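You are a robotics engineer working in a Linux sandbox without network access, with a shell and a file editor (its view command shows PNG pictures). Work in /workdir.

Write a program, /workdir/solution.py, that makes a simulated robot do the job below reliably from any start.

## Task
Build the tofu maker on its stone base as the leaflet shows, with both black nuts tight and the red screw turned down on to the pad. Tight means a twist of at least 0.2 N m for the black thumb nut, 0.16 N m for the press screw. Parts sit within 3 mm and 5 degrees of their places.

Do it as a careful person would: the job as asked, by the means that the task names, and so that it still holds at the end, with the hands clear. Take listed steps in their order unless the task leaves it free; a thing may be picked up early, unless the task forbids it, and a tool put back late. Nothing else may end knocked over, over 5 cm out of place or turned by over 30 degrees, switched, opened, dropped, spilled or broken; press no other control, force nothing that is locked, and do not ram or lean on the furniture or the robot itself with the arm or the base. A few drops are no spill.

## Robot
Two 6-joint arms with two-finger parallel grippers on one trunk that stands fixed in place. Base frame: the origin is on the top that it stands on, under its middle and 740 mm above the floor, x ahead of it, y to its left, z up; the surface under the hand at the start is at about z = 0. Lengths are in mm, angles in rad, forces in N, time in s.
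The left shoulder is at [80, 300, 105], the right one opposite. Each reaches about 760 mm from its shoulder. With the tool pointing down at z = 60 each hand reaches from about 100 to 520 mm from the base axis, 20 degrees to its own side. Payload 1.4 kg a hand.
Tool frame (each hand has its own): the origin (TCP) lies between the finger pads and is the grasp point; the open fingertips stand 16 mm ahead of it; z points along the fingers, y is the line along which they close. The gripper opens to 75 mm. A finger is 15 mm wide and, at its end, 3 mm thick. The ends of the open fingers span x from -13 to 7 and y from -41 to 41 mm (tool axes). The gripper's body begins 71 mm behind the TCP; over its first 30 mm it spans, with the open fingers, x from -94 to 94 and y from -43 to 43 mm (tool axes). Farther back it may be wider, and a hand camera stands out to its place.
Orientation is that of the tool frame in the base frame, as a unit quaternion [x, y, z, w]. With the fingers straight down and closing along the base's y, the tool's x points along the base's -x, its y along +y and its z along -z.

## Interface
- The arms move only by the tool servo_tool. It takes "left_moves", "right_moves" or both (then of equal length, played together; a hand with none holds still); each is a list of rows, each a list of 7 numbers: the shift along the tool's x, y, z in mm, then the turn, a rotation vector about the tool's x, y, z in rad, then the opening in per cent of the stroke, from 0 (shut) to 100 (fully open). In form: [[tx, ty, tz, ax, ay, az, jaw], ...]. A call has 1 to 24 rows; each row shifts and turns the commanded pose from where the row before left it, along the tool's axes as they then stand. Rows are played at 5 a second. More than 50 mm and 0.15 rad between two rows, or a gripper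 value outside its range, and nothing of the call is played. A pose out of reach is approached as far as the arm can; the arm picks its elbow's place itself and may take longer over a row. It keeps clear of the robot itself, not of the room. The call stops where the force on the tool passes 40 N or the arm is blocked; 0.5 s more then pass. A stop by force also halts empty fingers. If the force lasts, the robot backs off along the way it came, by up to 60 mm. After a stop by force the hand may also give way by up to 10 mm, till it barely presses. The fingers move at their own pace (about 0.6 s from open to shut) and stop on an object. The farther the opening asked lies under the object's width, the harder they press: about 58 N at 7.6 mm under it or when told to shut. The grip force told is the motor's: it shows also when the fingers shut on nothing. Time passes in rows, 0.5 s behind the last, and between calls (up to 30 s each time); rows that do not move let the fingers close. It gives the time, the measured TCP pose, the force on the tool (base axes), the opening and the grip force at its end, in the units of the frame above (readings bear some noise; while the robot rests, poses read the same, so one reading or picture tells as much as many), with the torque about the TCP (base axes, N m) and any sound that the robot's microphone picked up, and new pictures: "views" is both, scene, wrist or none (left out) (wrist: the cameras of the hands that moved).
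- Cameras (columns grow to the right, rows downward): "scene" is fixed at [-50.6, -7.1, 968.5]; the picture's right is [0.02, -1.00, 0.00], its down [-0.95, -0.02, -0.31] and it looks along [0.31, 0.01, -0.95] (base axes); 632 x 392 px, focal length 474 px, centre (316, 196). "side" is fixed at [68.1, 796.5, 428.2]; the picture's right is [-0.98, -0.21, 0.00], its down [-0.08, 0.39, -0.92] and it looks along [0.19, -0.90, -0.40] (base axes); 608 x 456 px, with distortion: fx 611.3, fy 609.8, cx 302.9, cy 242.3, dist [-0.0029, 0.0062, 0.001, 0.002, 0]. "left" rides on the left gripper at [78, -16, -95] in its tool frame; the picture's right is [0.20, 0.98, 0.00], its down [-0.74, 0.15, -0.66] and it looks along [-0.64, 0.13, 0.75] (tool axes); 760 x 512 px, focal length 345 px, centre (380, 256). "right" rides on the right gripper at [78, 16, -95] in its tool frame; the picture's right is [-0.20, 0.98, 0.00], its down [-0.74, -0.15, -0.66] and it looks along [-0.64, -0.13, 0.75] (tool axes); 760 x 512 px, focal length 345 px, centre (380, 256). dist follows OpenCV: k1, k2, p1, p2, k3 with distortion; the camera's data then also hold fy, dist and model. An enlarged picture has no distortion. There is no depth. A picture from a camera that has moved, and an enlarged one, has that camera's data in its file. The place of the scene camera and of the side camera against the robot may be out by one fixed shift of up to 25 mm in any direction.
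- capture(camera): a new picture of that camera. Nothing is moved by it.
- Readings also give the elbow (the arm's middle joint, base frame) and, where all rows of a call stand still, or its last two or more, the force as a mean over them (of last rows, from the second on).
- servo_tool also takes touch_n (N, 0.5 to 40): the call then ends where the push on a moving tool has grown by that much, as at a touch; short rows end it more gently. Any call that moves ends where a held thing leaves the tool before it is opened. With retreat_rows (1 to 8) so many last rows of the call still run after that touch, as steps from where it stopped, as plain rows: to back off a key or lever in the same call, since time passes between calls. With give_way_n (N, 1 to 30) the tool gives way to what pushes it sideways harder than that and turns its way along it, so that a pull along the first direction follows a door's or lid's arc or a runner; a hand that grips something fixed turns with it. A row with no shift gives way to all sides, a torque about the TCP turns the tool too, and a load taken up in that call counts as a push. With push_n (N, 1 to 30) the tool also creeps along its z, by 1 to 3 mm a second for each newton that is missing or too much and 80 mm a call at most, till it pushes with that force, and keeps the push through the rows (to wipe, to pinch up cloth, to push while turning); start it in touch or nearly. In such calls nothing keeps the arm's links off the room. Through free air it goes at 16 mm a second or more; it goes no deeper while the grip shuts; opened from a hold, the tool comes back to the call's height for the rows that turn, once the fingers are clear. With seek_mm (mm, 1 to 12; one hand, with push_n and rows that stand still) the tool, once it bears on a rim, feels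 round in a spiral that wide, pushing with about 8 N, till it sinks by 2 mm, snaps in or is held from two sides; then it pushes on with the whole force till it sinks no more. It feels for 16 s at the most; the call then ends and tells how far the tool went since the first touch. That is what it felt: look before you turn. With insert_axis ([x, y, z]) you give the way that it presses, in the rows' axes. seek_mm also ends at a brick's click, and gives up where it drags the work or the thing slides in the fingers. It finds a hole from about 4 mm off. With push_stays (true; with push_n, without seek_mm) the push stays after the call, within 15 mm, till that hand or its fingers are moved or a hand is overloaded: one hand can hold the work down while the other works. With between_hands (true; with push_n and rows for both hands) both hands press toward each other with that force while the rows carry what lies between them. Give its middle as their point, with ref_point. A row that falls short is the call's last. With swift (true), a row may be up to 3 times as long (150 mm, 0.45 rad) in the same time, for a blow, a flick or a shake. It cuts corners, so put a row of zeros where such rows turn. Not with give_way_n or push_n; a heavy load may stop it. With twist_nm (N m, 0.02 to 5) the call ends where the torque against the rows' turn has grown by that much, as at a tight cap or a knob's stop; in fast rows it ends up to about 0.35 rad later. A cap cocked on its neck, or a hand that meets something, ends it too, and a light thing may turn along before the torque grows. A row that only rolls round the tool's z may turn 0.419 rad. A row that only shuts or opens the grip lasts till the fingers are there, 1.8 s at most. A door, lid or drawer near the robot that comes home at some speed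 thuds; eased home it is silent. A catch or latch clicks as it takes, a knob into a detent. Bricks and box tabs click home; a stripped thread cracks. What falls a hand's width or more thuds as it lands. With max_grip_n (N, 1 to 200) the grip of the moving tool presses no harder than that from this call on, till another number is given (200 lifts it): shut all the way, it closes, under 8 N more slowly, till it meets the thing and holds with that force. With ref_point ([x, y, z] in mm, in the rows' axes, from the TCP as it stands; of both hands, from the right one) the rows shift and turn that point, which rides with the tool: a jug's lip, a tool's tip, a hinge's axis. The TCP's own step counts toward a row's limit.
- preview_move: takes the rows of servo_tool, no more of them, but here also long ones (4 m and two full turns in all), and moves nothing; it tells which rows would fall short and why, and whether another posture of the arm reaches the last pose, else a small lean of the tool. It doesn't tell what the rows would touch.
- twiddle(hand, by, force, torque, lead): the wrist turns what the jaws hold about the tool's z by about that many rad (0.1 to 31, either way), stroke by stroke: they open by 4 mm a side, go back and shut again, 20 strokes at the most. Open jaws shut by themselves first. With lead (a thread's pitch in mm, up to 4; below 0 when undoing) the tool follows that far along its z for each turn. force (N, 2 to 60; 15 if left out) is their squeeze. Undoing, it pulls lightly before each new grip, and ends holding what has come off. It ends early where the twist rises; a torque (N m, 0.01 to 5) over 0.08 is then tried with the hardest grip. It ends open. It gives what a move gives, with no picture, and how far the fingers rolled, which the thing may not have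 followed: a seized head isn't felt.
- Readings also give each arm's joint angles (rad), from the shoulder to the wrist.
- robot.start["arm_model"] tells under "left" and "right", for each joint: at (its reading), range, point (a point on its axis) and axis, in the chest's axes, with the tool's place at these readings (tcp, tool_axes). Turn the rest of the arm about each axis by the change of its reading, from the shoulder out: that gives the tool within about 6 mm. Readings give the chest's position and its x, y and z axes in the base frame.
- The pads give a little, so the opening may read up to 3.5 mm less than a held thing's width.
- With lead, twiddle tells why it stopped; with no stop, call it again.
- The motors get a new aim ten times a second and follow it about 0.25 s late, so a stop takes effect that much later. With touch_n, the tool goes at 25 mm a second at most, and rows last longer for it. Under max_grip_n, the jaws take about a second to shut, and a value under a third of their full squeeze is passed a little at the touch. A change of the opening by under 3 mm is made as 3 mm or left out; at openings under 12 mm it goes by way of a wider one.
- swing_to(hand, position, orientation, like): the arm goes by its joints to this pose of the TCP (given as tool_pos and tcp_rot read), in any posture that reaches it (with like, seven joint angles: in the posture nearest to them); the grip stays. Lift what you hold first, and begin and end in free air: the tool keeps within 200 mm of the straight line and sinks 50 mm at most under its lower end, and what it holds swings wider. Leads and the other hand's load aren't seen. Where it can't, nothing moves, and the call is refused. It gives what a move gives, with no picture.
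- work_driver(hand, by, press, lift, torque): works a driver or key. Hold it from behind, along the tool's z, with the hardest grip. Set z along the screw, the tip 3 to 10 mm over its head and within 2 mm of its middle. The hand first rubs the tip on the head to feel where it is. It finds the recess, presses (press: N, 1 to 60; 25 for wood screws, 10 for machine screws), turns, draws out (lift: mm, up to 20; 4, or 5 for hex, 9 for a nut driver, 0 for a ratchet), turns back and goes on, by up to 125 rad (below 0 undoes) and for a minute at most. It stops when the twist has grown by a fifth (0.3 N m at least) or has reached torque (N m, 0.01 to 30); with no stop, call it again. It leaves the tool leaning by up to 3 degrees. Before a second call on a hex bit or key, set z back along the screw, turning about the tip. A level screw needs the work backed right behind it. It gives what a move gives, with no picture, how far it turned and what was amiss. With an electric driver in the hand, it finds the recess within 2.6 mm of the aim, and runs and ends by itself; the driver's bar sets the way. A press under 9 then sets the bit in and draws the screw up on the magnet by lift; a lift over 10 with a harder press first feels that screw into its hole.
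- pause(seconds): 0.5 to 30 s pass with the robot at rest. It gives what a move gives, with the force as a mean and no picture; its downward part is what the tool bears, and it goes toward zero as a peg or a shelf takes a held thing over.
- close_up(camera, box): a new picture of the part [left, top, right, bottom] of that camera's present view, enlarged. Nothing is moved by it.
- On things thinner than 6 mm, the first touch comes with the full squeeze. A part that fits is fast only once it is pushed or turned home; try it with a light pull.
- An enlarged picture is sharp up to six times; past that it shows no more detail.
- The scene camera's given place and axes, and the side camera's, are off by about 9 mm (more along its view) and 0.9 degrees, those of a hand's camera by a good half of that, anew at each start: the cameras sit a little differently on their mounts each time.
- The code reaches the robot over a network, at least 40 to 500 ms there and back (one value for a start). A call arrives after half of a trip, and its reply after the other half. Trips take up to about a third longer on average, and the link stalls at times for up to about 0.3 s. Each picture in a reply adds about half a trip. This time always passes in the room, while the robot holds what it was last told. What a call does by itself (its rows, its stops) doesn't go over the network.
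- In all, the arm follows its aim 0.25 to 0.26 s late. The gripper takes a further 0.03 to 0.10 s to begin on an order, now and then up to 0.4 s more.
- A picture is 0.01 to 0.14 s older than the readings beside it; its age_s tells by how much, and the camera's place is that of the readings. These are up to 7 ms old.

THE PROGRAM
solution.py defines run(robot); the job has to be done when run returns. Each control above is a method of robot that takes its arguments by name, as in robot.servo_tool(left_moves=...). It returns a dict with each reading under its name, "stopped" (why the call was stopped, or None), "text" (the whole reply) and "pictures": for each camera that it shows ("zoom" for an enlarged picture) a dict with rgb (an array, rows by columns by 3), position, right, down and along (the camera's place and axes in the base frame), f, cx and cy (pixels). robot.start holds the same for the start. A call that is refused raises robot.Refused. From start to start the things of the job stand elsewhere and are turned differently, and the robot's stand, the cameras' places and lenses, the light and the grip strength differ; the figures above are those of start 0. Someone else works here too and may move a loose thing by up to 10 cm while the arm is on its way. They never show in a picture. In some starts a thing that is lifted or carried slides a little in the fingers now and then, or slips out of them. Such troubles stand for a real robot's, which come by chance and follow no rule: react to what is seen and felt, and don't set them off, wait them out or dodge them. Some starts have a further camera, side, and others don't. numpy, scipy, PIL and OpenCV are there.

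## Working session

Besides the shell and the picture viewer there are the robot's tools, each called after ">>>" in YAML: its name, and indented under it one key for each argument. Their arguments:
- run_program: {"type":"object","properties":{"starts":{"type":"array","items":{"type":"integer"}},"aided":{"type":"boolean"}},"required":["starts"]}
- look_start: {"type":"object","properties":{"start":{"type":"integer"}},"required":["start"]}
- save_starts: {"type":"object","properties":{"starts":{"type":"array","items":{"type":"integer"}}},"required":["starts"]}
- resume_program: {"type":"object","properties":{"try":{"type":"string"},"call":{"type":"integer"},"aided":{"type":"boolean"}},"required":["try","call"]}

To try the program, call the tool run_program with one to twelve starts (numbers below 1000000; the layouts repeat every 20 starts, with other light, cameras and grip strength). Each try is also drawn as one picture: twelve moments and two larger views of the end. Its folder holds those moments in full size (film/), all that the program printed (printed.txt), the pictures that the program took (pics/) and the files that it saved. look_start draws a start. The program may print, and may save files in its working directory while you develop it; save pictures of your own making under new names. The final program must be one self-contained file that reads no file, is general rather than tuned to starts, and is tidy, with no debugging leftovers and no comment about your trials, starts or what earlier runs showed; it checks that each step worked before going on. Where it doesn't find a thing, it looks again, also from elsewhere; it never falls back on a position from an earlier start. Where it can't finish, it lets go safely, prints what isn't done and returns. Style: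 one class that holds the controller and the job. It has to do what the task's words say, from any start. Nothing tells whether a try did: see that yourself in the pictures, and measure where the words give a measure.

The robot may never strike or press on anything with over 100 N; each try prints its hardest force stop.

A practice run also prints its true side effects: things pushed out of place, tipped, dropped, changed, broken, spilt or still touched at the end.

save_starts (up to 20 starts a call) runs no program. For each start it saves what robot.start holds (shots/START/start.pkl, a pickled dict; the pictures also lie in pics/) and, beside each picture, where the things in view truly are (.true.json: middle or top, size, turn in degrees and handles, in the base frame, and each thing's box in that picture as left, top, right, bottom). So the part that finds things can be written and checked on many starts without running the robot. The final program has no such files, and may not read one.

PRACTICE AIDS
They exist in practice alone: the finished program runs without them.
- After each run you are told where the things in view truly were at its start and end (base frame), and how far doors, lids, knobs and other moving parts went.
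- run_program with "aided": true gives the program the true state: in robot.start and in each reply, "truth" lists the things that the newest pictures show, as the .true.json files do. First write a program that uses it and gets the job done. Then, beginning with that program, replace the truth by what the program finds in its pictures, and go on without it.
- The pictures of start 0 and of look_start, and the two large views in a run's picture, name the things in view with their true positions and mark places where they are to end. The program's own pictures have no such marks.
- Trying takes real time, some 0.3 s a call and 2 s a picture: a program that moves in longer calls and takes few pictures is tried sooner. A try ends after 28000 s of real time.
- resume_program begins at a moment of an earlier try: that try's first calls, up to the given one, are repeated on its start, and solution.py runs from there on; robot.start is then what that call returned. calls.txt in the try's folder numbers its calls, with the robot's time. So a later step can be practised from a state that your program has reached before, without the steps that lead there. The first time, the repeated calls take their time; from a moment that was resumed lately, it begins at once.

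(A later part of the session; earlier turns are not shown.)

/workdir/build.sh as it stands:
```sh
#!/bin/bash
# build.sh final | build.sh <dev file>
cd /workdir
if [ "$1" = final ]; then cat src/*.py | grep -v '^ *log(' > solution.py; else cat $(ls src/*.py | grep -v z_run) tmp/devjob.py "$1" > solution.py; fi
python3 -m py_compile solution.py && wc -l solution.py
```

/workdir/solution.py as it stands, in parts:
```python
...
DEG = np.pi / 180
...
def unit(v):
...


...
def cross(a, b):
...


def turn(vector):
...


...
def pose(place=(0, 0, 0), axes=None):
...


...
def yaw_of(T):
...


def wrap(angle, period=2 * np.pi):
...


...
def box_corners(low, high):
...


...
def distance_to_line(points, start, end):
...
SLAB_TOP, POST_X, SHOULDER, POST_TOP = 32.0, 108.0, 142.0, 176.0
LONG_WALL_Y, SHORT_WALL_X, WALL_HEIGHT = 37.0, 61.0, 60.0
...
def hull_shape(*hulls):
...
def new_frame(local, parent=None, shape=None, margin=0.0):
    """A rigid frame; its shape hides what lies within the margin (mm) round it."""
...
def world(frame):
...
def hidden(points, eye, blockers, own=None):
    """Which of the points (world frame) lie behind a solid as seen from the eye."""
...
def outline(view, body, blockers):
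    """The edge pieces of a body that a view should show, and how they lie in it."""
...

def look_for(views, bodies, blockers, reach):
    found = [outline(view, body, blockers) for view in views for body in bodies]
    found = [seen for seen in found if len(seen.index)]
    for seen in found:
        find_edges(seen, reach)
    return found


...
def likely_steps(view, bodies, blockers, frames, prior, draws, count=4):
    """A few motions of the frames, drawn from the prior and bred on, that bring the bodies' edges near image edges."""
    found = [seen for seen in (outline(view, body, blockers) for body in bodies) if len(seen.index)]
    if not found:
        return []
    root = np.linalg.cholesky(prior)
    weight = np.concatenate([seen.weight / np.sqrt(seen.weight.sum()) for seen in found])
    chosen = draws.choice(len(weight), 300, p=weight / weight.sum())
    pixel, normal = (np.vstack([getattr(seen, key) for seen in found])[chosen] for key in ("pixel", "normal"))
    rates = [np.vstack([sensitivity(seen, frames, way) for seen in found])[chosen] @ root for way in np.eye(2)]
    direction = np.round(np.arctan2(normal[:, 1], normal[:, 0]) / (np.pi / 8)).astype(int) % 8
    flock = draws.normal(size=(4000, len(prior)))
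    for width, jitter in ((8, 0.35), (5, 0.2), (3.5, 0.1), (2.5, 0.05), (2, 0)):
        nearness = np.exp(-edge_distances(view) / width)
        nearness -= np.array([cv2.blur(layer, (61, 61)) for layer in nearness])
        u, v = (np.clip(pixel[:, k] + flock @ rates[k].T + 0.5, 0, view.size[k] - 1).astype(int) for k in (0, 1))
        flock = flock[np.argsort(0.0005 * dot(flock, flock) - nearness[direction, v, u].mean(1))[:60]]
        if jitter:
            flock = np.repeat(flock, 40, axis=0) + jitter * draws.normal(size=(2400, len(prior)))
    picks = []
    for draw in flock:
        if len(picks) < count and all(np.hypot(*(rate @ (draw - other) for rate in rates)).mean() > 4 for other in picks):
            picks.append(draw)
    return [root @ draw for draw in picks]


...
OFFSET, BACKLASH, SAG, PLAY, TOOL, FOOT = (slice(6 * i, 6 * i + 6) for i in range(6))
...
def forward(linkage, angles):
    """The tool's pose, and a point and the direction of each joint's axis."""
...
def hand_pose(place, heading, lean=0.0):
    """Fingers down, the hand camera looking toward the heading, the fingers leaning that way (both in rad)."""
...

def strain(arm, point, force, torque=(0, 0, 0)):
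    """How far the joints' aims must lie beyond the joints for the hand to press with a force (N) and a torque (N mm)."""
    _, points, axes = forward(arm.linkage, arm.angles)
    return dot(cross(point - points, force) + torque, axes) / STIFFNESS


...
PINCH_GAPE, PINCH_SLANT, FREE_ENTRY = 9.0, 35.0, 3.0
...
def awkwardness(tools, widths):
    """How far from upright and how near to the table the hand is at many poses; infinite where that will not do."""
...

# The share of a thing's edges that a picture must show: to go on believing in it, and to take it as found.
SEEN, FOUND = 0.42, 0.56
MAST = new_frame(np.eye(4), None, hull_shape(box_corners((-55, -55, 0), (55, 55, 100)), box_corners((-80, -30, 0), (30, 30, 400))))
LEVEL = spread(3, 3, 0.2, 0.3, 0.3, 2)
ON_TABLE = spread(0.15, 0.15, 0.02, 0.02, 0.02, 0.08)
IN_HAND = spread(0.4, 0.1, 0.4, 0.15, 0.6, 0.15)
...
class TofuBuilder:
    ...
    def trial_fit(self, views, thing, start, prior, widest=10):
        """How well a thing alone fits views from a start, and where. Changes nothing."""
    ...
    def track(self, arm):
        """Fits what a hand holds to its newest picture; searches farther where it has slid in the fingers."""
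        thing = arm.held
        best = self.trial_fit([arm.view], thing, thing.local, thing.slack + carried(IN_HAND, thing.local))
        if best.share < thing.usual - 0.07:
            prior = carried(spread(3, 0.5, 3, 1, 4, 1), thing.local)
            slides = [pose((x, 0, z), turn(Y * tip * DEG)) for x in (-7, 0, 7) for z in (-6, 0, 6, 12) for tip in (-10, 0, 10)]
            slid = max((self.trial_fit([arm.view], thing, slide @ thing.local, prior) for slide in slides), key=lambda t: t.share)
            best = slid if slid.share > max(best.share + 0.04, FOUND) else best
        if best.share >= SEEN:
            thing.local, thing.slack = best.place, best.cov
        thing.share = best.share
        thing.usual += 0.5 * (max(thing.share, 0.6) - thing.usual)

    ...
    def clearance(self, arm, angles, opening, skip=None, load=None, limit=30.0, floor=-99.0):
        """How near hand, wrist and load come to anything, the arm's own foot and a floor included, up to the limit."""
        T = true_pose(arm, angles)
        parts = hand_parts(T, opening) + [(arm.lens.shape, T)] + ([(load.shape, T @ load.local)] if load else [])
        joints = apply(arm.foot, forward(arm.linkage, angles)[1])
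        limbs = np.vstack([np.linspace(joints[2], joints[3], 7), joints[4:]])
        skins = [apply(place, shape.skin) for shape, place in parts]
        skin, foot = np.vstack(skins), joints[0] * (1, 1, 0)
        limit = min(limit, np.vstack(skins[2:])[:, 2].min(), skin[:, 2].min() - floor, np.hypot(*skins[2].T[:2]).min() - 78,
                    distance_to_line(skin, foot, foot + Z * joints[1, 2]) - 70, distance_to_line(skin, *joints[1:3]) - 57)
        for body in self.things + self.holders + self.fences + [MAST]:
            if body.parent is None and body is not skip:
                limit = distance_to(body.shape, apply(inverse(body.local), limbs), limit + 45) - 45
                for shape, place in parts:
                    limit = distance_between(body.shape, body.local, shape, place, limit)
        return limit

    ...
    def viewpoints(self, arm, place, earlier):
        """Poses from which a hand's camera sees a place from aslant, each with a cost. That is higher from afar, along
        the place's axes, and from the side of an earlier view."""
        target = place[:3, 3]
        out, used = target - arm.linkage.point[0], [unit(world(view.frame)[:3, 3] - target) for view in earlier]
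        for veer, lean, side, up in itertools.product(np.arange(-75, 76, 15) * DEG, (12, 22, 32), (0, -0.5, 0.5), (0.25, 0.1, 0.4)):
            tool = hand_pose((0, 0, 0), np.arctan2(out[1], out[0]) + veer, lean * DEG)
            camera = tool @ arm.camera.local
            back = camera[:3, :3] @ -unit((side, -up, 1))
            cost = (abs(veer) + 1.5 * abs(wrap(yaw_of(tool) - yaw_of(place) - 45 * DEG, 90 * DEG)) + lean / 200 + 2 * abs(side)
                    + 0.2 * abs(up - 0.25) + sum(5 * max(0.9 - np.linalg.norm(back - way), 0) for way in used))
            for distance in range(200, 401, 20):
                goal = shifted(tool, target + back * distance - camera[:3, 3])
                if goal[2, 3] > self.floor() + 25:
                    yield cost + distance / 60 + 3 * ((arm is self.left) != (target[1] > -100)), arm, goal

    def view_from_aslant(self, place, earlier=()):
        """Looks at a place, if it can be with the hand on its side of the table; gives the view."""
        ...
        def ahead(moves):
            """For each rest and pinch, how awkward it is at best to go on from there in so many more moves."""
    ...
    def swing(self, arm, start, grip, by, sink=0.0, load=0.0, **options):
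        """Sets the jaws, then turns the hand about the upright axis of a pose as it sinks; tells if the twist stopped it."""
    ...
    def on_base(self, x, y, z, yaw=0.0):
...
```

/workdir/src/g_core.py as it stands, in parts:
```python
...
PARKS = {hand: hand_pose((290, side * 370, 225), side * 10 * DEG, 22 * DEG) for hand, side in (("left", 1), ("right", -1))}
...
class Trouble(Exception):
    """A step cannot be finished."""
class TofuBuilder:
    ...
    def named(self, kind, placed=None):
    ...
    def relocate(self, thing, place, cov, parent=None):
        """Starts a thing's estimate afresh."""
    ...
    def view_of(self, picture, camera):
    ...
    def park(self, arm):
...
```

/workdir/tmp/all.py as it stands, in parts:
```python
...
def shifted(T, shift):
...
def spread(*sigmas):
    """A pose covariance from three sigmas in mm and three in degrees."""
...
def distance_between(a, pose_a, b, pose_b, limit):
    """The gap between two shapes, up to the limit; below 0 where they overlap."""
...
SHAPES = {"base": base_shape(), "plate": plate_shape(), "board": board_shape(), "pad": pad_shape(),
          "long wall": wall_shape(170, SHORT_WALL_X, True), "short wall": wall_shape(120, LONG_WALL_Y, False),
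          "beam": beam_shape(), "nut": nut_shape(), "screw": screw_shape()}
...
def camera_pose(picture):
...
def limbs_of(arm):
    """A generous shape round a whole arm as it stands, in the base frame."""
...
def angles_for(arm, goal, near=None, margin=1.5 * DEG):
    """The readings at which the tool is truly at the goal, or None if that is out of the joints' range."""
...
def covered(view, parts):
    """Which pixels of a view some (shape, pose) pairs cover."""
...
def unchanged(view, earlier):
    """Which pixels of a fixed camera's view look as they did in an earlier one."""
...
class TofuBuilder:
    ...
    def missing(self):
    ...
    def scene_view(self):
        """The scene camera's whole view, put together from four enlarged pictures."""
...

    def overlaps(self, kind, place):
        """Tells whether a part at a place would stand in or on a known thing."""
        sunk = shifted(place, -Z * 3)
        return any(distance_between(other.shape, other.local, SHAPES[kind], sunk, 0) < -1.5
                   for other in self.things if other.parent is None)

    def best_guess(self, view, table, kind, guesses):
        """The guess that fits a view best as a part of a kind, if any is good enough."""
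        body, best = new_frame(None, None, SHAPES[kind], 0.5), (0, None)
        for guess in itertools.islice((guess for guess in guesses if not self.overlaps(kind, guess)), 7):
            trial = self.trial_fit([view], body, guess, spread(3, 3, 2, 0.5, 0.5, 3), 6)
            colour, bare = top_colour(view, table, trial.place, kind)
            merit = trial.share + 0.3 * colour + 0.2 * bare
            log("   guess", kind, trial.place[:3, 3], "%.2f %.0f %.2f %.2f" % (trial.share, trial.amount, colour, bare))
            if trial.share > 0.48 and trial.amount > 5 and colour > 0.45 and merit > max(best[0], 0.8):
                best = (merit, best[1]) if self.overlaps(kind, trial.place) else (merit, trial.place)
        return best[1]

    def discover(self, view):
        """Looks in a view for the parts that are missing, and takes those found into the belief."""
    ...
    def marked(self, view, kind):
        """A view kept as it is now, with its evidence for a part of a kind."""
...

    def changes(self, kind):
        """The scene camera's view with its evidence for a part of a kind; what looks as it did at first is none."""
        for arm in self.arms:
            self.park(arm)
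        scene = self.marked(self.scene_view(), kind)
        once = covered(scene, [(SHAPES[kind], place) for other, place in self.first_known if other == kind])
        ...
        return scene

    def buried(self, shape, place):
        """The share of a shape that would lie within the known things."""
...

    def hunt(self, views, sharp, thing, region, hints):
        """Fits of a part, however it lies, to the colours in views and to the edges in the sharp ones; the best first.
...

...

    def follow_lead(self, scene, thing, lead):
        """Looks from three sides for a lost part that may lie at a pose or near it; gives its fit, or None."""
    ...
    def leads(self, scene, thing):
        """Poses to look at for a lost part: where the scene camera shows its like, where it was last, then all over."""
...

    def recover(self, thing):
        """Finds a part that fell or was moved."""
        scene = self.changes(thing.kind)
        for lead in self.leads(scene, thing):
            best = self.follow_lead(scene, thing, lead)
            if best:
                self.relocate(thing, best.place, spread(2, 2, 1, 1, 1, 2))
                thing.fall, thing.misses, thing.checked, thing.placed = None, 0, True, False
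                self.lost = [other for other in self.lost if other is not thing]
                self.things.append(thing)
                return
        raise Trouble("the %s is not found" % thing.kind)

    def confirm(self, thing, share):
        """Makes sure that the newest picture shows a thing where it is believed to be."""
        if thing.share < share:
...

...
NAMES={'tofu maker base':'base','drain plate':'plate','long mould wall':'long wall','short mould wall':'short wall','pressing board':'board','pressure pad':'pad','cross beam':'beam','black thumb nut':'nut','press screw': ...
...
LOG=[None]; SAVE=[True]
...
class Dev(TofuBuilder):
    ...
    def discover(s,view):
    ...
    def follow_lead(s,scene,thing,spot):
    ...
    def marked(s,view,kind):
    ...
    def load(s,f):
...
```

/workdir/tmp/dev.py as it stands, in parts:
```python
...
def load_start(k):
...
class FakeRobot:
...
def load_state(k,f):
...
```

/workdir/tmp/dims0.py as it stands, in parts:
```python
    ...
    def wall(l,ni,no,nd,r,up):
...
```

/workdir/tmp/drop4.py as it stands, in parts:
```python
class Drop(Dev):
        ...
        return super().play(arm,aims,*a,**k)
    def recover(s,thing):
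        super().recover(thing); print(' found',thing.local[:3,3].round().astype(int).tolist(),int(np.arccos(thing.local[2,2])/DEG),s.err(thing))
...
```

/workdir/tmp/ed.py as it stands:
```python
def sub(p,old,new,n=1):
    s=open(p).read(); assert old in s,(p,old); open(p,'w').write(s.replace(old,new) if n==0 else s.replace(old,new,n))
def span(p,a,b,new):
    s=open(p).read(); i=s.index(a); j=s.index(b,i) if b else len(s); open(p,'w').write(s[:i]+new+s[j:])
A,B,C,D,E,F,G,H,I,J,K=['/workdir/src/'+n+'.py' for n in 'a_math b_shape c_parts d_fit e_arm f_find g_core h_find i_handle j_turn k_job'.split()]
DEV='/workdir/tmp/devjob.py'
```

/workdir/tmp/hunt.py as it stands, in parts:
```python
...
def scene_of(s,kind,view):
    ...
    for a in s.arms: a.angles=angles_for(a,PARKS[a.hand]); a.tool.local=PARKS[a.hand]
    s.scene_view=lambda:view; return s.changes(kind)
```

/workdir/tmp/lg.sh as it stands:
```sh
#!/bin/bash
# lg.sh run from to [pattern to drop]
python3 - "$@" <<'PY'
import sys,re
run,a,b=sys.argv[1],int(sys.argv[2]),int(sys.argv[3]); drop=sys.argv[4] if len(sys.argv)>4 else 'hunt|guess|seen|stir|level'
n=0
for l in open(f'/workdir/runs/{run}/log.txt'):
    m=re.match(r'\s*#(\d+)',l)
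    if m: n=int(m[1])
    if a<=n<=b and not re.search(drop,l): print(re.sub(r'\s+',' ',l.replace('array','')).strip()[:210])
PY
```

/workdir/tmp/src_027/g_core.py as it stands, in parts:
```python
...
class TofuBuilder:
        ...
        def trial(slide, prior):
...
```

```bash
cd /workdir/tmp; export OMP_NUM_THREADS=1; ls ../runs/043_start14/s*.pkl; cat > t15.py <<'E'
from dev import *
SAVE[0]=False; LOG[0]=open('/dev/null','w')
for f in sorted(glob.glob('/workdir/runs/043_start14/s*.pkl'))[:7]:
    s=load_state(0,f[14:]); print(f[-9:],[(t.local[:3,3].round().tolist(),t.misses) for t in s.named('short wall')])
E
python3 t15.py; ./lg.sh 043_start14 112 121 'hunt|guess|stir|level| at ' | cut -c1-220
```

```text
../runs/043_start14/s0011.pkl
../runs/043_start14/s0039.pkl
../runs/043_start14/s0073.pkl
../runs/043_start14/s0116.pkl
../runs/043_start14/s0170.pkl
../runs/043_start14/s0173.pkl
../runs/043_start14/s0209.pkl
../runs/043_start14/s0259.pkl
../runs/043_start14/s0299.pkl
../runs/043_start14/s0345.pkl
../runs/043_start14/s0393.pkl
../runs/043_start14/s0442.pkl
s0011.pkl [([227.0, -184.0, 10.0], 0), ([227.0, -184.0, 10.0], np.int64(1))]
s0039.pkl [([227.0, -184.0, 10.0], 0), ([227.0, -184.0, 10.0], np.int64(0))]
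s0073.pkl [([227.0, -184.0, 10.0], 0), ([227.0, -185.0, 10.0], 0)]
s0116.pkl [([227.0, -185.0, 10.0], 0), ([227.0, -185.0, 11.0], 0)]
s0170.pkl [([227.0, -185.0, 11.0], 0), ([226.0, -185.0, 11.0], np.int64(1))]
s0173.pkl [([227.0, -185.0, 11.0], np.int64(1)), ([226.0, -185.0, 11.0], np.int64(2))]
s0209.pkl [([227.0, -184.0, 10.0], 0)]
#116 t=299.3 cpu0.4 seen B65(2 0 -1) Bm96(1 0 -0) Bd68(1 -1 -0) L84! S93(2 -1 1) N82(1 -0 -0) P93(1 -0 -0)
INSPECT long wall 0.86 86 [-0.4 0.6 -1.4 0.1 -0.3 -0.1] [0.86]
#116 t=299.3 cpu0.3 seen B66(2 0 -1) Bm97(1 0 -0) Bd68(1 -1 -0) L85(1 0 -0) S95(2 -1 1) N89(1 -0 -0) P97(1 -0 -0)
SET long wall [-0.8 -1. -0.3 -0. -0.3 -0.1]
#116 t=299.3 cpu0.3 seen B65(2 0 -1) Bm97(1 0 -0) Bd69(1 -1 -0) L85(1 0 0) S95(2 -1 1) N89(1 -0 -0) P97(1 -0 -0)
INSTALL long wall call 116 t 299.3 cpu 78
MOVE long wall right 12 0.0 [20. 0. 53.] (([230., -40., 0.]), ([0., 0., 1.]))
PICK right long wall [ 228.8 -314.8 9.5]
#119 t=313.8 cpu0.3 seen L82(1 -0 -1) S44(2 -1 0) S23! N81(2 -0 0)
#120 t=316.0 cpu0.3 seen L82(1 -0 -1) S87(1 -1 1) N87(2 -0 0)
#121 t=318.3 cpu0.2 seen L83(1 -0 -1) S52(1 -1 1) N83(2 -0 0)
```

```bash
cd /workdir/tmp; export OMP_NUM_THREADS=1; cat > e49.py <<'E'
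from ed import *
s=open(H).read(); i=s.index('    def buried('); j=s.index('    def hunt('); b=s[i:j]; open(H,'w').write(s[:i]+s[j:])
span(H,'    def overlaps(','    def best_guess',b+'''    def overlaps(self, kind, place):
        """Tells whether a part at a place would stand in or on a known thing."""
        shape, sunk = SHAPES[kind], shifted(place, -Z * 3)
        return self.buried(shape, place) > 0.1 or any(distance_between(other.shape, other.local, shape, sunk, 0) < -1.5
                                                      for other in self.things if other.parent is None)

''')
span(H,'    def changes(','    def hunt(','''    def scene_evidence(self, kind, changes_only):
        """The scene camera's view with its evidence for a part of a kind, maybe only where the scene has changed."""
        for arm in self.arms:
            self.park(arm)
        scene = self.marked(self.scene_view(), kind)
        if changes_only:
            once = covered(scene, [(SHAPES[kind], place) for other, place in self.first_known if other == kind])
            stale = unchanged(scene, self.first_scene) & ~once
            taken = covered(scene, [(thing.shape, thing.local) for thing in self.things])
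            scene.evidence[stale] = np.where(taken, 0, -0.5)[stale]
        scene.evidence[covered(scene, [(limbs_of(arm), np.eye(4)) for arm in self.arms])] = 0
        return scene

''')
span(H,'    def recover(','    def confirm','''    def recover(self, thing):
        """Finds a part that fell or was moved: first where the scene has changed, then anywhere."""
        for changes_only in (True, False):
            scene = self.scene_evidence(thing.kind, changes_only)
            for lead in self.leads(scene, thing)[:None if changes_only else 3]:
                best = self.follow_lead(scene, thing, lead)
                if best:
                    self.relocate(thing, best.place, spread(2, 2, 1, 1, 1, 2))
                    thing.fall, thing.misses, thing.checked, thing.placed = None, 0, True, False
                    self.lost = [other for other in self.lost if other is not thing]
                    self.things.append(thing)
                    return
        raise Trouble("the %s is not found" % thing.kind)

''')
sub('/workdir/tmp/hunt.py','s.changes(kind)','s.scene_evidence(kind,True)')
E
python3 e49.py; cat disc.py; ls -d ../runs/0{26,29,30,32,34,36,42,43}_* | wc -l
```

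```text
from rec import *
SAVE[0]=False
for k in map(int,sys.argv[1:]):
    LOG[0]=open(f'/workdir/tmp/disc{k}.txt','w')
    out,truth=load_rec(k); st=dict(out[0][1],truth=truth); s=Dev(FakeRobot(st))
    print(k,'mount',[round(s.calibrate(a,[st['pictures'][a.hand]]),2) for a in s.arms])
    for i,(tag,r) in enumerate(out):
        if i==0: continue
        if tag!='scene': s.note(r)
        if tag=='move' or (tag!='scene' and not s.things): continue
        v=new_view(r,s.scene) if tag=='scene' else new_view(r['pictures'][tag],getattr(s,tag).camera)
        t0=time.time()
        if s.things: s.observe([v])
        if s.missing(): s.discover(v)
        print(' ',i,tag,'%.0fs'%(time.time()-t0),'MISSING' if s.missing() else '',*s.missing(),'|',' '.join(f"{SHORT[b.kind]}{int(b.share*100)}{s.err(b)}" for b in s.things if b.share or i==len(out)-1),flush=True)
79
```

```bash
cd /workdir/tmp; export OMP_NUM_THREADS=1; cat ../runs/036_start201/pics/*zoom.json | head -c 600; echo; cat > t16.py <<'E'
from dev import *
SAVE[0]=False; LOG[0]=open('/dev/null','w')
for run in sys.argv[1:]:
    k=int(run.split('start')[1]); fs=sorted(glob.glob(run+'/pics/*_zoom.png'))[:4]
    if len(fs)<4 or k%20==19: continue
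    ims=[cv2.imread(f)[...,::-1] for f in fs]; pic=json.load(open(fs[0][:-3]+'json')); pic=pic.get('camera',pic) if isinstance(pic.get('camera'),dict) else pic
    st=load_start(k%20); s=Dev(FakeRobot(st)); s.scene.local=camera_pose(pic)
    for a in s.arms: a.angles=angles_for(a,PARKS[a.hand]); a.tool.local=PARKS[a.hand]
    s.discover(s.view_of(dict(pic,rgb=np.vstack([np.hstack(ims[:2]),np.hstack(ims[2:])])),s.scene))
    tr=[(NAMES[t['name']],np.array(t['centre'][:2])) for t in st['truth'] if t['name'] in NAMES]
    m=[min((i for i,t in enumerate(tr) if t[0]==b.kind),key=lambda i:np.linalg.norm(tr[i][1]-b.local[:2,3])) for b in s.things]
    e=np.array([b.local[:2,3]-tr[i][1] for b,i in zip(s.things,m)]); e=np.linalg.norm(e-np.median(e,0),axis=1)
    dup=[a.kind for a,b in itertools.combinations(s.things,2) if np.linalg.norm(a.local[:3,3]-b.local[:3,3])<20]
    if s.missing() or dup or e.max()>12: print(run[8:],'missing',s.missing(),'dup',dup,[(b.kind,round(x)) for b,x in zip(s.things,e) if x>12],flush=True)
    else: print('ok',end=' ',flush=True)
E
R=$(ls -d ../runs/0{32,34,36,42,43}_*); python3 t16.py $(echo "$R" | awk 'NR%2==0') > o1.txt 2>&1 & python3 t16.py $(echo "$R" | awk 'NR%2==1') > o2.txt 2>&1; wait; cat o1.txt o2.txt
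```

```text
{"position": [25.4, -42.0, 973.0], "right": [0.3269, -0.945, 0.0], "down": [-0.9034, -0.3125, -0.2937], "along": [0.2775, 0.096, -0.9559], "f": 1077.0, "cx": 632.0, "cy": 392.0, "age_s": 0.085}{"position": [25.4, -42.0, 973.0], "right": [0.3269, -0.945, 0.0], "down": [-0.9034, -0.3125, -0.2937], "along": [0.2775, 0.096, -0.9559], "f": 1077.0, "cx": 0.0, "cy": 392.0, "age_s": 0.082}{"position": [25.4, -42.0, 973.0], "right": [0.3269, -0.945, 0.0], "down": [-0.9034, -0.3125, -0.2937], "along": [0.2775, 0.096, -0.9559], "f": 1077.0, "cx": 632.0, "cy": 0.0, "age_s": 0.099}{"position": [25.4, -42.0
ok ok 032_start125 missing ['screw'] dup [] []
ok ok ok ok ok 034_start4 missing [] dup [] [('long wall', 44), ('short wall', 43)]
034_start9 missing [] dup [] [('long wall', 43), ('short wall', 42)]
ok ok ok ok ok ok ok 042_start8 missing [] dup [] [('long wall', 43), ('short wall', 43)]
ok ok ok ok 032_start122 missing ['pad'] dup [] []
ok ok 032_start132 missing [] dup [] [('long wall', 43), ('short wall', 43)]
ok ok 034_start10 missing [] dup [] [('long wall', 43), ('short wall', 44)]
ok ok ok ok ok 036_start216 missing [] dup [] [('long wall', 44), ('short wall', 44)]
ok ok 042_start216 missing [] dup [] [('long wall', 44), ('short wall', 44)]
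ok ok 043_start216 missing [] dup [] [('long wall', 44), ('short wall', 44)]
043_start8 missing [] dup [] [('long wall', 43), ('short wall', 43)]
```

```bash
cd /workdir; ./build.sh final; awk 'length>120{print FILENAME":"FNR": "$0}' src/*.py | grep -v ': *log(' | cut -c1-190; python3 - <<'E'
import json,glob
seen={}
for f in glob.glob('/workdir/shots/19/pics/*.true.json'):
    for t in json.load(open(f))['things']: seen[(t['name'],*t['centre'])]=t
for k,t in sorted(seen.items()): print(t['name'],t['centre'],t['yaw'])
E
```

```text
2430 solution.py
src/d_fit.py:176:         found = [seen for seen in (outline(view, body, blockers) for view in views for body in bodies) if len(seen.index)]
src/d_fit.py:235:         if len(picks) < count and all(np.hypot(*(rate @ (draw - other) for rate in rates)).mean() > 4 for other in picks):
src/e_arm.py:131:     now, home = forward(arm.linkage, arm.angles + terms @ arm.error), forward(arm.linkage, arm.linkage.at + arm.error[OFFSET])
src/e_arm.py:174:     return [pose(start[:3, 3] + way[:3] * s, turn(way[3:] * s) @ start[:3, :3]) for s in np.arange(1, count + 1) / count]
src/e_arm.py:197:     """How far the joints' aims must lie beyond the joints for the hand to press with a force (N) and a torque (N mm)."""
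src/f_find.py:139:         shown = (pixels > 0).all(1) & (pixels < view.size - 1).all(1) & ~hidden(points, world(view.frame)[:3, 3], view.hands)
src/g_core.py:44: RESTS = {"plate": [0], "long wall": [0, 1, 2, 5], "short wall": [0, 1, 2, 3, 5], "board": [0], "pad": [0, 3], "beam": [0],
src/g_core.py:93: KIT = ["base", "beam", "board", "plate", "long wall", "long wall", "short wall", "short wall", "screw", "pad", "nut", "nut"]
src/g_core.py:98: PARKS = {hand: hand_pose((290, side * 370, 225), side * 10 * DEG, 22 * DEG) for hand, side in (("left", 1), ("right", -1))}
src/g_core.py:102: MAST = new_frame(np.eye(4), None, hull_shape(box_corners((-55, -55, 0), (55, 55, 100)), box_corners((-80, -30, 0), (30, 30, 400))))
src/g_core.py:199:         """The best fit of bodies to views from a start; with search, also from that many sigmas off. Changes nothing."""
src/g_core.py:268:             slides = [pose((x, 0, z), turn(Y * tip * DEG)) for x in (-7, 0, 7) for z in (-6, 0, 6, 12) for tip in (-10, 0, 10)]
src/g_core.py:269:             slid = max((self.trial_fit([arm.view], thing, slide @ thing.local, prior) for slide in slides), key=lambda t: t.share)
src/g_core.py:298:         """Sends joint aims to the robot as rows, then rest rows that stand still; tells whether the twist stopped it."""
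src/g_core.py:369:         limit = min(limit, np.vstack(skins[2:])[:, 2].min(), skin[:, 2].min() - floor, np.hypot(*skins[2].T[:2]).min() - 78,
src/g_core.py:370:                     distance_to_line(skin, foot, foot + Z * joints[1, 2]) - 70, distance_to_line(skin, *joints[1:3]) - 57)
src/h_find.py:66:         for veer, lean, side, up in itertools.product(np.arange(-75, 76, 15) * DEG, (12, 22, 32), (0, -0.5, 0.5), (0.25, 0.1, 0.4)):
src/h_find.py:70:             cost = (abs(veer) + 1.5 * abs(wrap(yaw_of(tool) - yaw_of(place) - 45 * DEG, 90 * DEG)) + lean / 200 + 2 * abs(side)
src/h_find.py:118:                 for step in likely_steps(views[-1], [thing], self.things, [thing], spread(8, 8, 3, 4, 3, 6), self.draws, 3):
src/h_find.py:264:         self.fences = [new_frame(np.eye(4), None, hull_shape(front, box_corners((120, side + 40, 0), (far, side + 200, 75))))]
src/h_find.py:289:         self.view_from_aslant(pose(np.mean([wall.local[:3, 3] for wall in walls], axis=0) + Z * 30, walls[0].local[:3, :3]))
src/i_handle.py:22:         """For each of the grips that will do with a thing at a place: the least cost, and the turn and opening for it."""
src/i_handle.py:78:                     plans.append(SimpleNamespace(cost=cost + taking.cost + hold.cost, arm=arm, hold=hold, spot=spot @ hold.put))
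src/i_handle.py:84:         """The first of the fewest moves that bring a thing, however it lies, to where a hand can take it on, or None."""
src/i_handle.py:111:             costs = ((cost + cost_of(self.arms[a], k, spot, 9), rest, n) for rest in np.flatnonzero(ahead(moves)[:, k] < np.inf)
src/i_handle.py:117:             costs = awkwardness(place @ spins[:, None] @ pinches.grips, pinches.widths) + pinches.unsure + ahead(moves).min(0)
src/i_handle.py:124:                     hold = SimpleNamespace(grip=pinches.grips[k], take=spins[s], width=width, opening=width + PINCH_GAPE,
src/i_handle.py:316:         return any(max(np.hypot(*miss[:2]), abs(miss[2])) < within and np.linalg.norm(miss[3:]) < 4 * DEG for miss in misses)
src/j_turn.py:6:         """A threaded part's pose at a height over its seat, turned by an angle from the way that the arm reaches out."""
src/j_turn.py:18:         """Sets the jaws, then turns the hand about the upright axis of a pose as it sinks; tells if the twist stopped it."""
src/j_turn.py:72:             stopped = self.swing(arm, start, grip, -first - half, min(height, thread.pitch * (first + half) / (2 * np.pi)),
src/j_turn.py:111:         """Fetches a threaded part unless it is on its thread, turns it down to the seat that seat() gives, and tightens it."""
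src/k_job.py:18:         return self.on_base(np.clip(sum(others[:1]), -1, 1), side * LONG_WALL_Y + np.clip(plate[1], -1, 1) / 2, SLAB_TOP)
black thumb nut [452.0, 252.0, 8.0] -164.0
black thumb nut [456.0, 121.0, 8.0] -163.0
cross beam [518.0, 181.0, 10.0] -178.0
drain plate [418.0, 320.0, 6.0] -180.0
drying rack [259.0, 294.0, 10.0] -99.0
long mould wall [193.0, 305.0, 40.0] -99.0
long mould wall [237.0, 298.0, 40.0] -99.0
press screw [789.0, 267.0, 41.0] 180.0
pressing board [606.0, 430.0, 20.0] -177.0
pressure pad [418.0, 397.0, 8.0] 163.0
screw stand [789.0, 267.0, 16.0] 180.0
short mould wall [280.0, 291.0, 40.0] -99.0
short mould wall [324.0, 284.0, 40.0] -99.0
tofu maker base [614.0, 283.0, 88.0] -179.0
tofu maker leaflet [477.0, -15.0, 133.0] 178.0
```

View /workdir/shots/19/pics/000_scene.png

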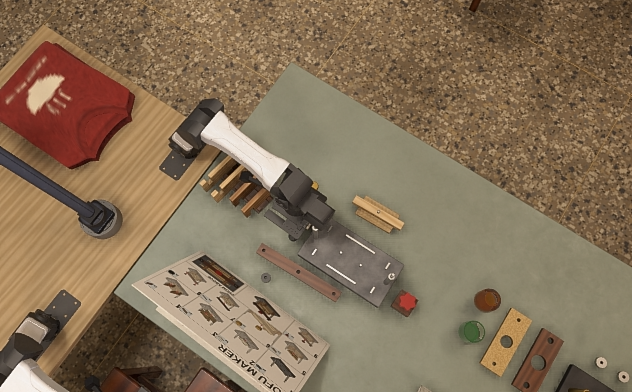

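```bash
cd /workdir/tmp; cat > e50.py <<'E'
from ed import *
sub(D,'''        found = [seen for seen in (outline(view, body, blockers) for view in views for body in bodies) if len(seen.index)]
''','''        found = outlines(views, bodies, blockers)
''')
sub(D,'''def look_for(views, bodies, blockers, reach):
    found = [outline(view, body, blockers) for view in views for body in bodies]
    found = [seen for seen in found if len(seen.index)]
''','''def outlines(views, bodies, blockers):
    found = [outline(view, body, blockers) for view in views for body in bodies]
    return [seen for seen in found if len(seen.index)]


def look_for(views, bodies, blockers, reach):
    found = outlines(views, bodies, blockers)
''')
sub(D,'''    found = [seen for seen in (outline(view, body, blockers) for body in bodies) if len(seen.index)]
''','''    found = outlines([view], bodies, blockers)
''')
sub(D,'''        if len(picks) < count and all(np.hypot(*(rate @ (draw - other) for rate in rates)).mean() > 4 for other in picks):
''','''        apart = (np.hypot(*(rate @ (draw - other) for rate in rates)).mean() > 4 for other in picks)
        if len(picks) < count and all(apart):
''')
sub(E,'''    now, home = forward(arm.linkage, arm.angles + terms @ arm.error), forward(arm.linkage, arm.linkage.at + arm.error[OFFSET])
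''','''    now = forward(arm.linkage, arm.angles + terms @ arm.error)
    home = forward(arm.linkage, arm.linkage.at + arm.error[OFFSET])
''')
sub(E,'''    return [pose(start[:3, 3] + way[:3] * s, turn(way[3:] * s) @ start[:3, :3]) for s in np.arange(1, count + 1) / count]
''','''    shares = np.arange(1, count + 1) / count
    return [pose(start[:3, 3] + way[:3] * s, turn(way[3:] * s) @ start[:3, :3]) for s in shares]
''')
sub(E,'''"""How far the joints' aims must lie beyond the joints for the hand to press with a force (N) and a torque (N mm)."""''','''"""How far the joints' aims must lie beyond the joints for the hand to press with a force (N) at a point."""''')
sub(E,'def strain(arm, point, force, torque=(0, 0, 0)):','def strain(arm, point, force):')
sub(E,'cross(point - points, force) + torque, axes)','cross(point - points, force), axes)')
sub(F,'''        shown = (pixels > 0).all(1) & (pixels < view.size - 1).all(1) & ~hidden(points, world(view.frame)[:3, 3], view.hands)
''','''        shown = (pixels > 0).all(1) & (pixels < view.size - 1).all(1)
        shown &= ~hidden(points, world(view.frame)[:3, 3], view.hands)
''')
sub(G,'''"board": [0], "pad": [0, 3], "beam": [0],
         "nut": [0, 3]''','''"board": [0], "pad": [0, 3],
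         "beam": [0], "nut": [0, 3]''')
sub(G,'''KIT = ["base", "beam", "board", "plate", "long wall", "long wall", "short wall", "short wall", "screw", "pad", "nut", "nut"]''','''KIT = ["base", "beam", "board", "plate"] + 2 * ["long wall"] + 2 * ["short wall"] + ["screw", "pad"] + 2 * ["nut"]''')
sub(G,'''22 * DEG) for hand, side in (("left", 1), ("right", -1))}''','''22 * DEG)
         for hand, side in (("left", 1), ("right", -1))}''')
sub(G,'''MAST = new_frame(np.eye(4), None, hull_shape(box_corners((-55, -55, 0), (55, 55, 100)), box_corners((-80, -30, 0), (30, 30, 400))))
''','')
sub(G,'''# The share of a thing's edges''','''MAST = new_frame(np.eye(4), None, hull_shape(box_corners((-55, -55, 0), (55, 55, 100)),
                                             box_corners((-80, -30, 0), (30, 30, 400))))

# The share of a thing's edges''')
sub(G,'''("right", -1))}

MAST''','''("right", -1))}
MAST''')
sub(G,'''SEEN, FOUND = 0.42, 0.56
''','''SEEN, FOUND = 0.42, 0.56

# How unsure a level thing's pose is when just fitted, and how far a thing may creep from one picture to the next.
''')
sub(G,'"""The best fit of bodies to views from a start; with search, also from that many sigmas off. Changes nothing."""','"""The best fit of bodies to views from a start, and from up to search sigmas off. Changes nothing."""')
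span(G,'            slides = [pose((x, 0, z)','            best = slid if','''            slides = [pose((x, 0, z), turn(Y * tip * DEG))
                      for x in (-7, 0, 7) for z in (-6, 0, 6, 12) for tip in (-10, 0, 10)]
            slid = max((self.trial_fit([arm.view], thing, slide @ thing.local, prior) for slide in slides),
                       key=lambda trial: trial.share)
''')
sub(G,'"""Sends joint aims to the robot as rows, then rest rows that stand still; tells whether the twist stopped it."""','"""Sends joint aims as rows, then rest rows that stand still; tells whether the twist stopped the call."""')
span(G,'        limit = min(limit, np.vstack(skins[2:])','        for body in self.things + self.holders + self.fences + [MAST]:\n            if body.parent','''        to_table = min(np.vstack(skins[2:])[:, 2].min(), skin[:, 2].min() - floor)
        to_robot = min(np.hypot(*skins[2].T[:2]).min() - 78, distance_to_line(skin, foot, foot + Z * joints[1, 2]) - 70,
                       distance_to_line(skin, *joints[1:3]) - 57)
        limit = min(limit, to_table, to_robot)
''')
span(H,'        for veer, lean, side, up in itertools.product(np.arange(-75','            for distance in range','''        veers = np.arange(-75, 76, 15) * DEG
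        for veer, lean, side, up in itertools.product(veers, (12, 22, 32), (0, -0.5, 0.5), (0.25, 0.1, 0.4)):
            tool = hand_pose((0, 0, 0), np.arctan2(out[1], out[0]) + veer, lean * DEG)
            camera = tool @ arm.camera.local
            back = camera[:3, :3] @ -unit((side, -up, 1))
            square = abs(wrap(yaw_of(tool) - yaw_of(place) - 45 * DEG, 90 * DEG))
            cost = (abs(veer) + 1.5 * square + lean / 200 + 2 * abs(side) + 0.2 * abs(up - 0.25)
                    + sum(5 * max(0.9 - np.linalg.norm(back - way), 0) for way in used))
''')
sub(H,'''                for step in likely_steps(views[-1], [thing], self.things, [thing], spread(8, 8, 3, 4, 3, 6), self.draws, 3):
''','''                wide = spread(8, 8, 3, 4, 3, 6)
                for step in likely_steps(views[-1], [thing], self.things, [thing], wide, self.draws, 3):
''')
sub(H,'''        self.fences = [new_frame(np.eye(4), None, hull_shape(front, box_corners((120, side + 40, 0), (far, side + 200, 75))))]
''','''        flank = box_corners((120, side + 40, 0), (far, side + 200, 75))
        self.fences = [new_frame(np.eye(4), None, hull_shape(front, flank))]
''')
sub(H,'''        self.view_from_aslant(pose(np.mean([wall.local[:3, 3] for wall in walls], axis=0) + Z * 30, walls[0].local[:3, :3]))
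''','''        middle = np.mean([wall.local[:3, 3] for wall in walls], axis=0) + Z * 30
        self.view_from_aslant(pose(middle, walls[0].local[:3, :3]))
''')
sub(I,'"""For each of the grips that will do with a thing at a place: the least cost, and the turn and opening for it."""','"""For each grip that will do with a thing at a place: the least cost, and the turn and opening for it."""')
sub(I,'''                    plans.append(SimpleNamespace(cost=cost + taking.cost + hold.cost, arm=arm, hold=hold, spot=spot @ hold.put))
''','''                    total = cost + taking.cost + hold.cost
                    plans.append(SimpleNamespace(cost=total, arm=arm, hold=hold, spot=spot @ hold.put))
''')
sub(I,'"""The first of the fewest moves that bring a thing, however it lies, to where a hand can take it on, or None."""','"""The first of the fewest moves that bring a thing, however it lies, to where a hand can take it; or None."""')
sub(I,'''rest, n) for rest in np.flatnonzero(ahead(moves)[:, k] < np.inf)
                     for n, (cost, spot) in enumerate(spots[rest]))''','''rest, n)
                     for rest in np.flatnonzero(ahead(moves)[:, k] < np.inf)
                     for n, (cost, spot) in enumerate(spots[rest]))''')
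sub(I,'''            costs = awkwardness(place @ spins[:, None] @ pinches.grips, pinches.widths) + pinches.unsure + ahead(moves).min(0)
''','''            costs = awkwardness(place @ spins[:, None] @ pinches.grips, pinches.widths)
            costs += pinches.unsure + ahead(moves).min(0)
''')
sub(I,'''width=width, opening=width + PINCH_GAPE,
                                           slant=PINCH_SLANT)''','''width=width,
                                           opening=width + PINCH_GAPE, slant=PINCH_SLANT)''')
sub(I,'''np.linalg.norm(miss[3:]) < 4 * DEG for miss in misses)''','''np.linalg.norm(miss[3:]) < 4 * DEG
                   for miss in misses)''')
sub(J,'''"""A threaded part's pose at a height over its seat, turned by an angle from the way that the arm reaches out."""''','''"""A threaded part's pose at a height over its seat, turned by an angle from the way the arm reaches out."""''')
sub(J,'"""Sets the jaws, then turns the hand about the upright axis of a pose as it sinks; tells if the twist stopped it."""','"""Sets the jaws, then turns the hand about a pose\'s upright as it sinks; tells if the twist stopped it."""')
sub(J,'''            stopped = self.swing(arm, start, grip, -first - half, min(height, thread.pitch * (first + half) / (2 * np.pi)),
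                                 max_grip_n=thread.squeeze, twist_nm=0.15)
''','''            sink = min(height, thread.pitch * (first + half) / (2 * np.pi))
            stopped = self.swing(arm, start, grip, -first - half, sink, max_grip_n=thread.squeeze, twist_nm=0.15)
''')
sub(J,'"""Fetches a threaded part unless it is on its thread, turns it down to the seat that seat() gives, and tightens it."""','"""Fetches a threaded part unless it is on its thread, turns it down to seat() and tightens it."""')
sub(K,'''        return self.on_base(np.clip(sum(others[:1]), -1, 1), side * LONG_WALL_Y + np.clip(plate[1], -1, 1) / 2, SLAB_TOP)
''','''        along, across = np.clip([sum(others[:1]), plate[1]], -1, 1)
        return self.on_base(along, side * LONG_WALL_Y + across / 2, SLAB_TOP)
''')
E
python3 e50.py; cd ..; ./build.sh final; awk 'length>120{print FNR": "$0}' solution.py | cut -c1-150; python3 -m pyflakes solution.py 2>&1 | head; grep -n "log\b\|d6\|robot.n\b\|robot.last\|truth" solution.py | grep -v "np.log" | head
```

```text
2456 solution.py
python3.13: No module named pyflakes
```

```bash
cd /workdir && wc -l solution.py && python3 -c "import ast;ast.parse(open('solution.py').read())" && grep -n "log(" solution.py | head; grep -n "open(" solution.py | head; ls runs | tail -10
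```

```text
2456 solution.py
915:    red, green, blue = np.moveaxis(np.log(image + 8.0), -1, 0)
042_start202
042_start216
042_start8
043_start12
043_start14
043_start17
043_start202
043_start216
043_start28
043_start8
```

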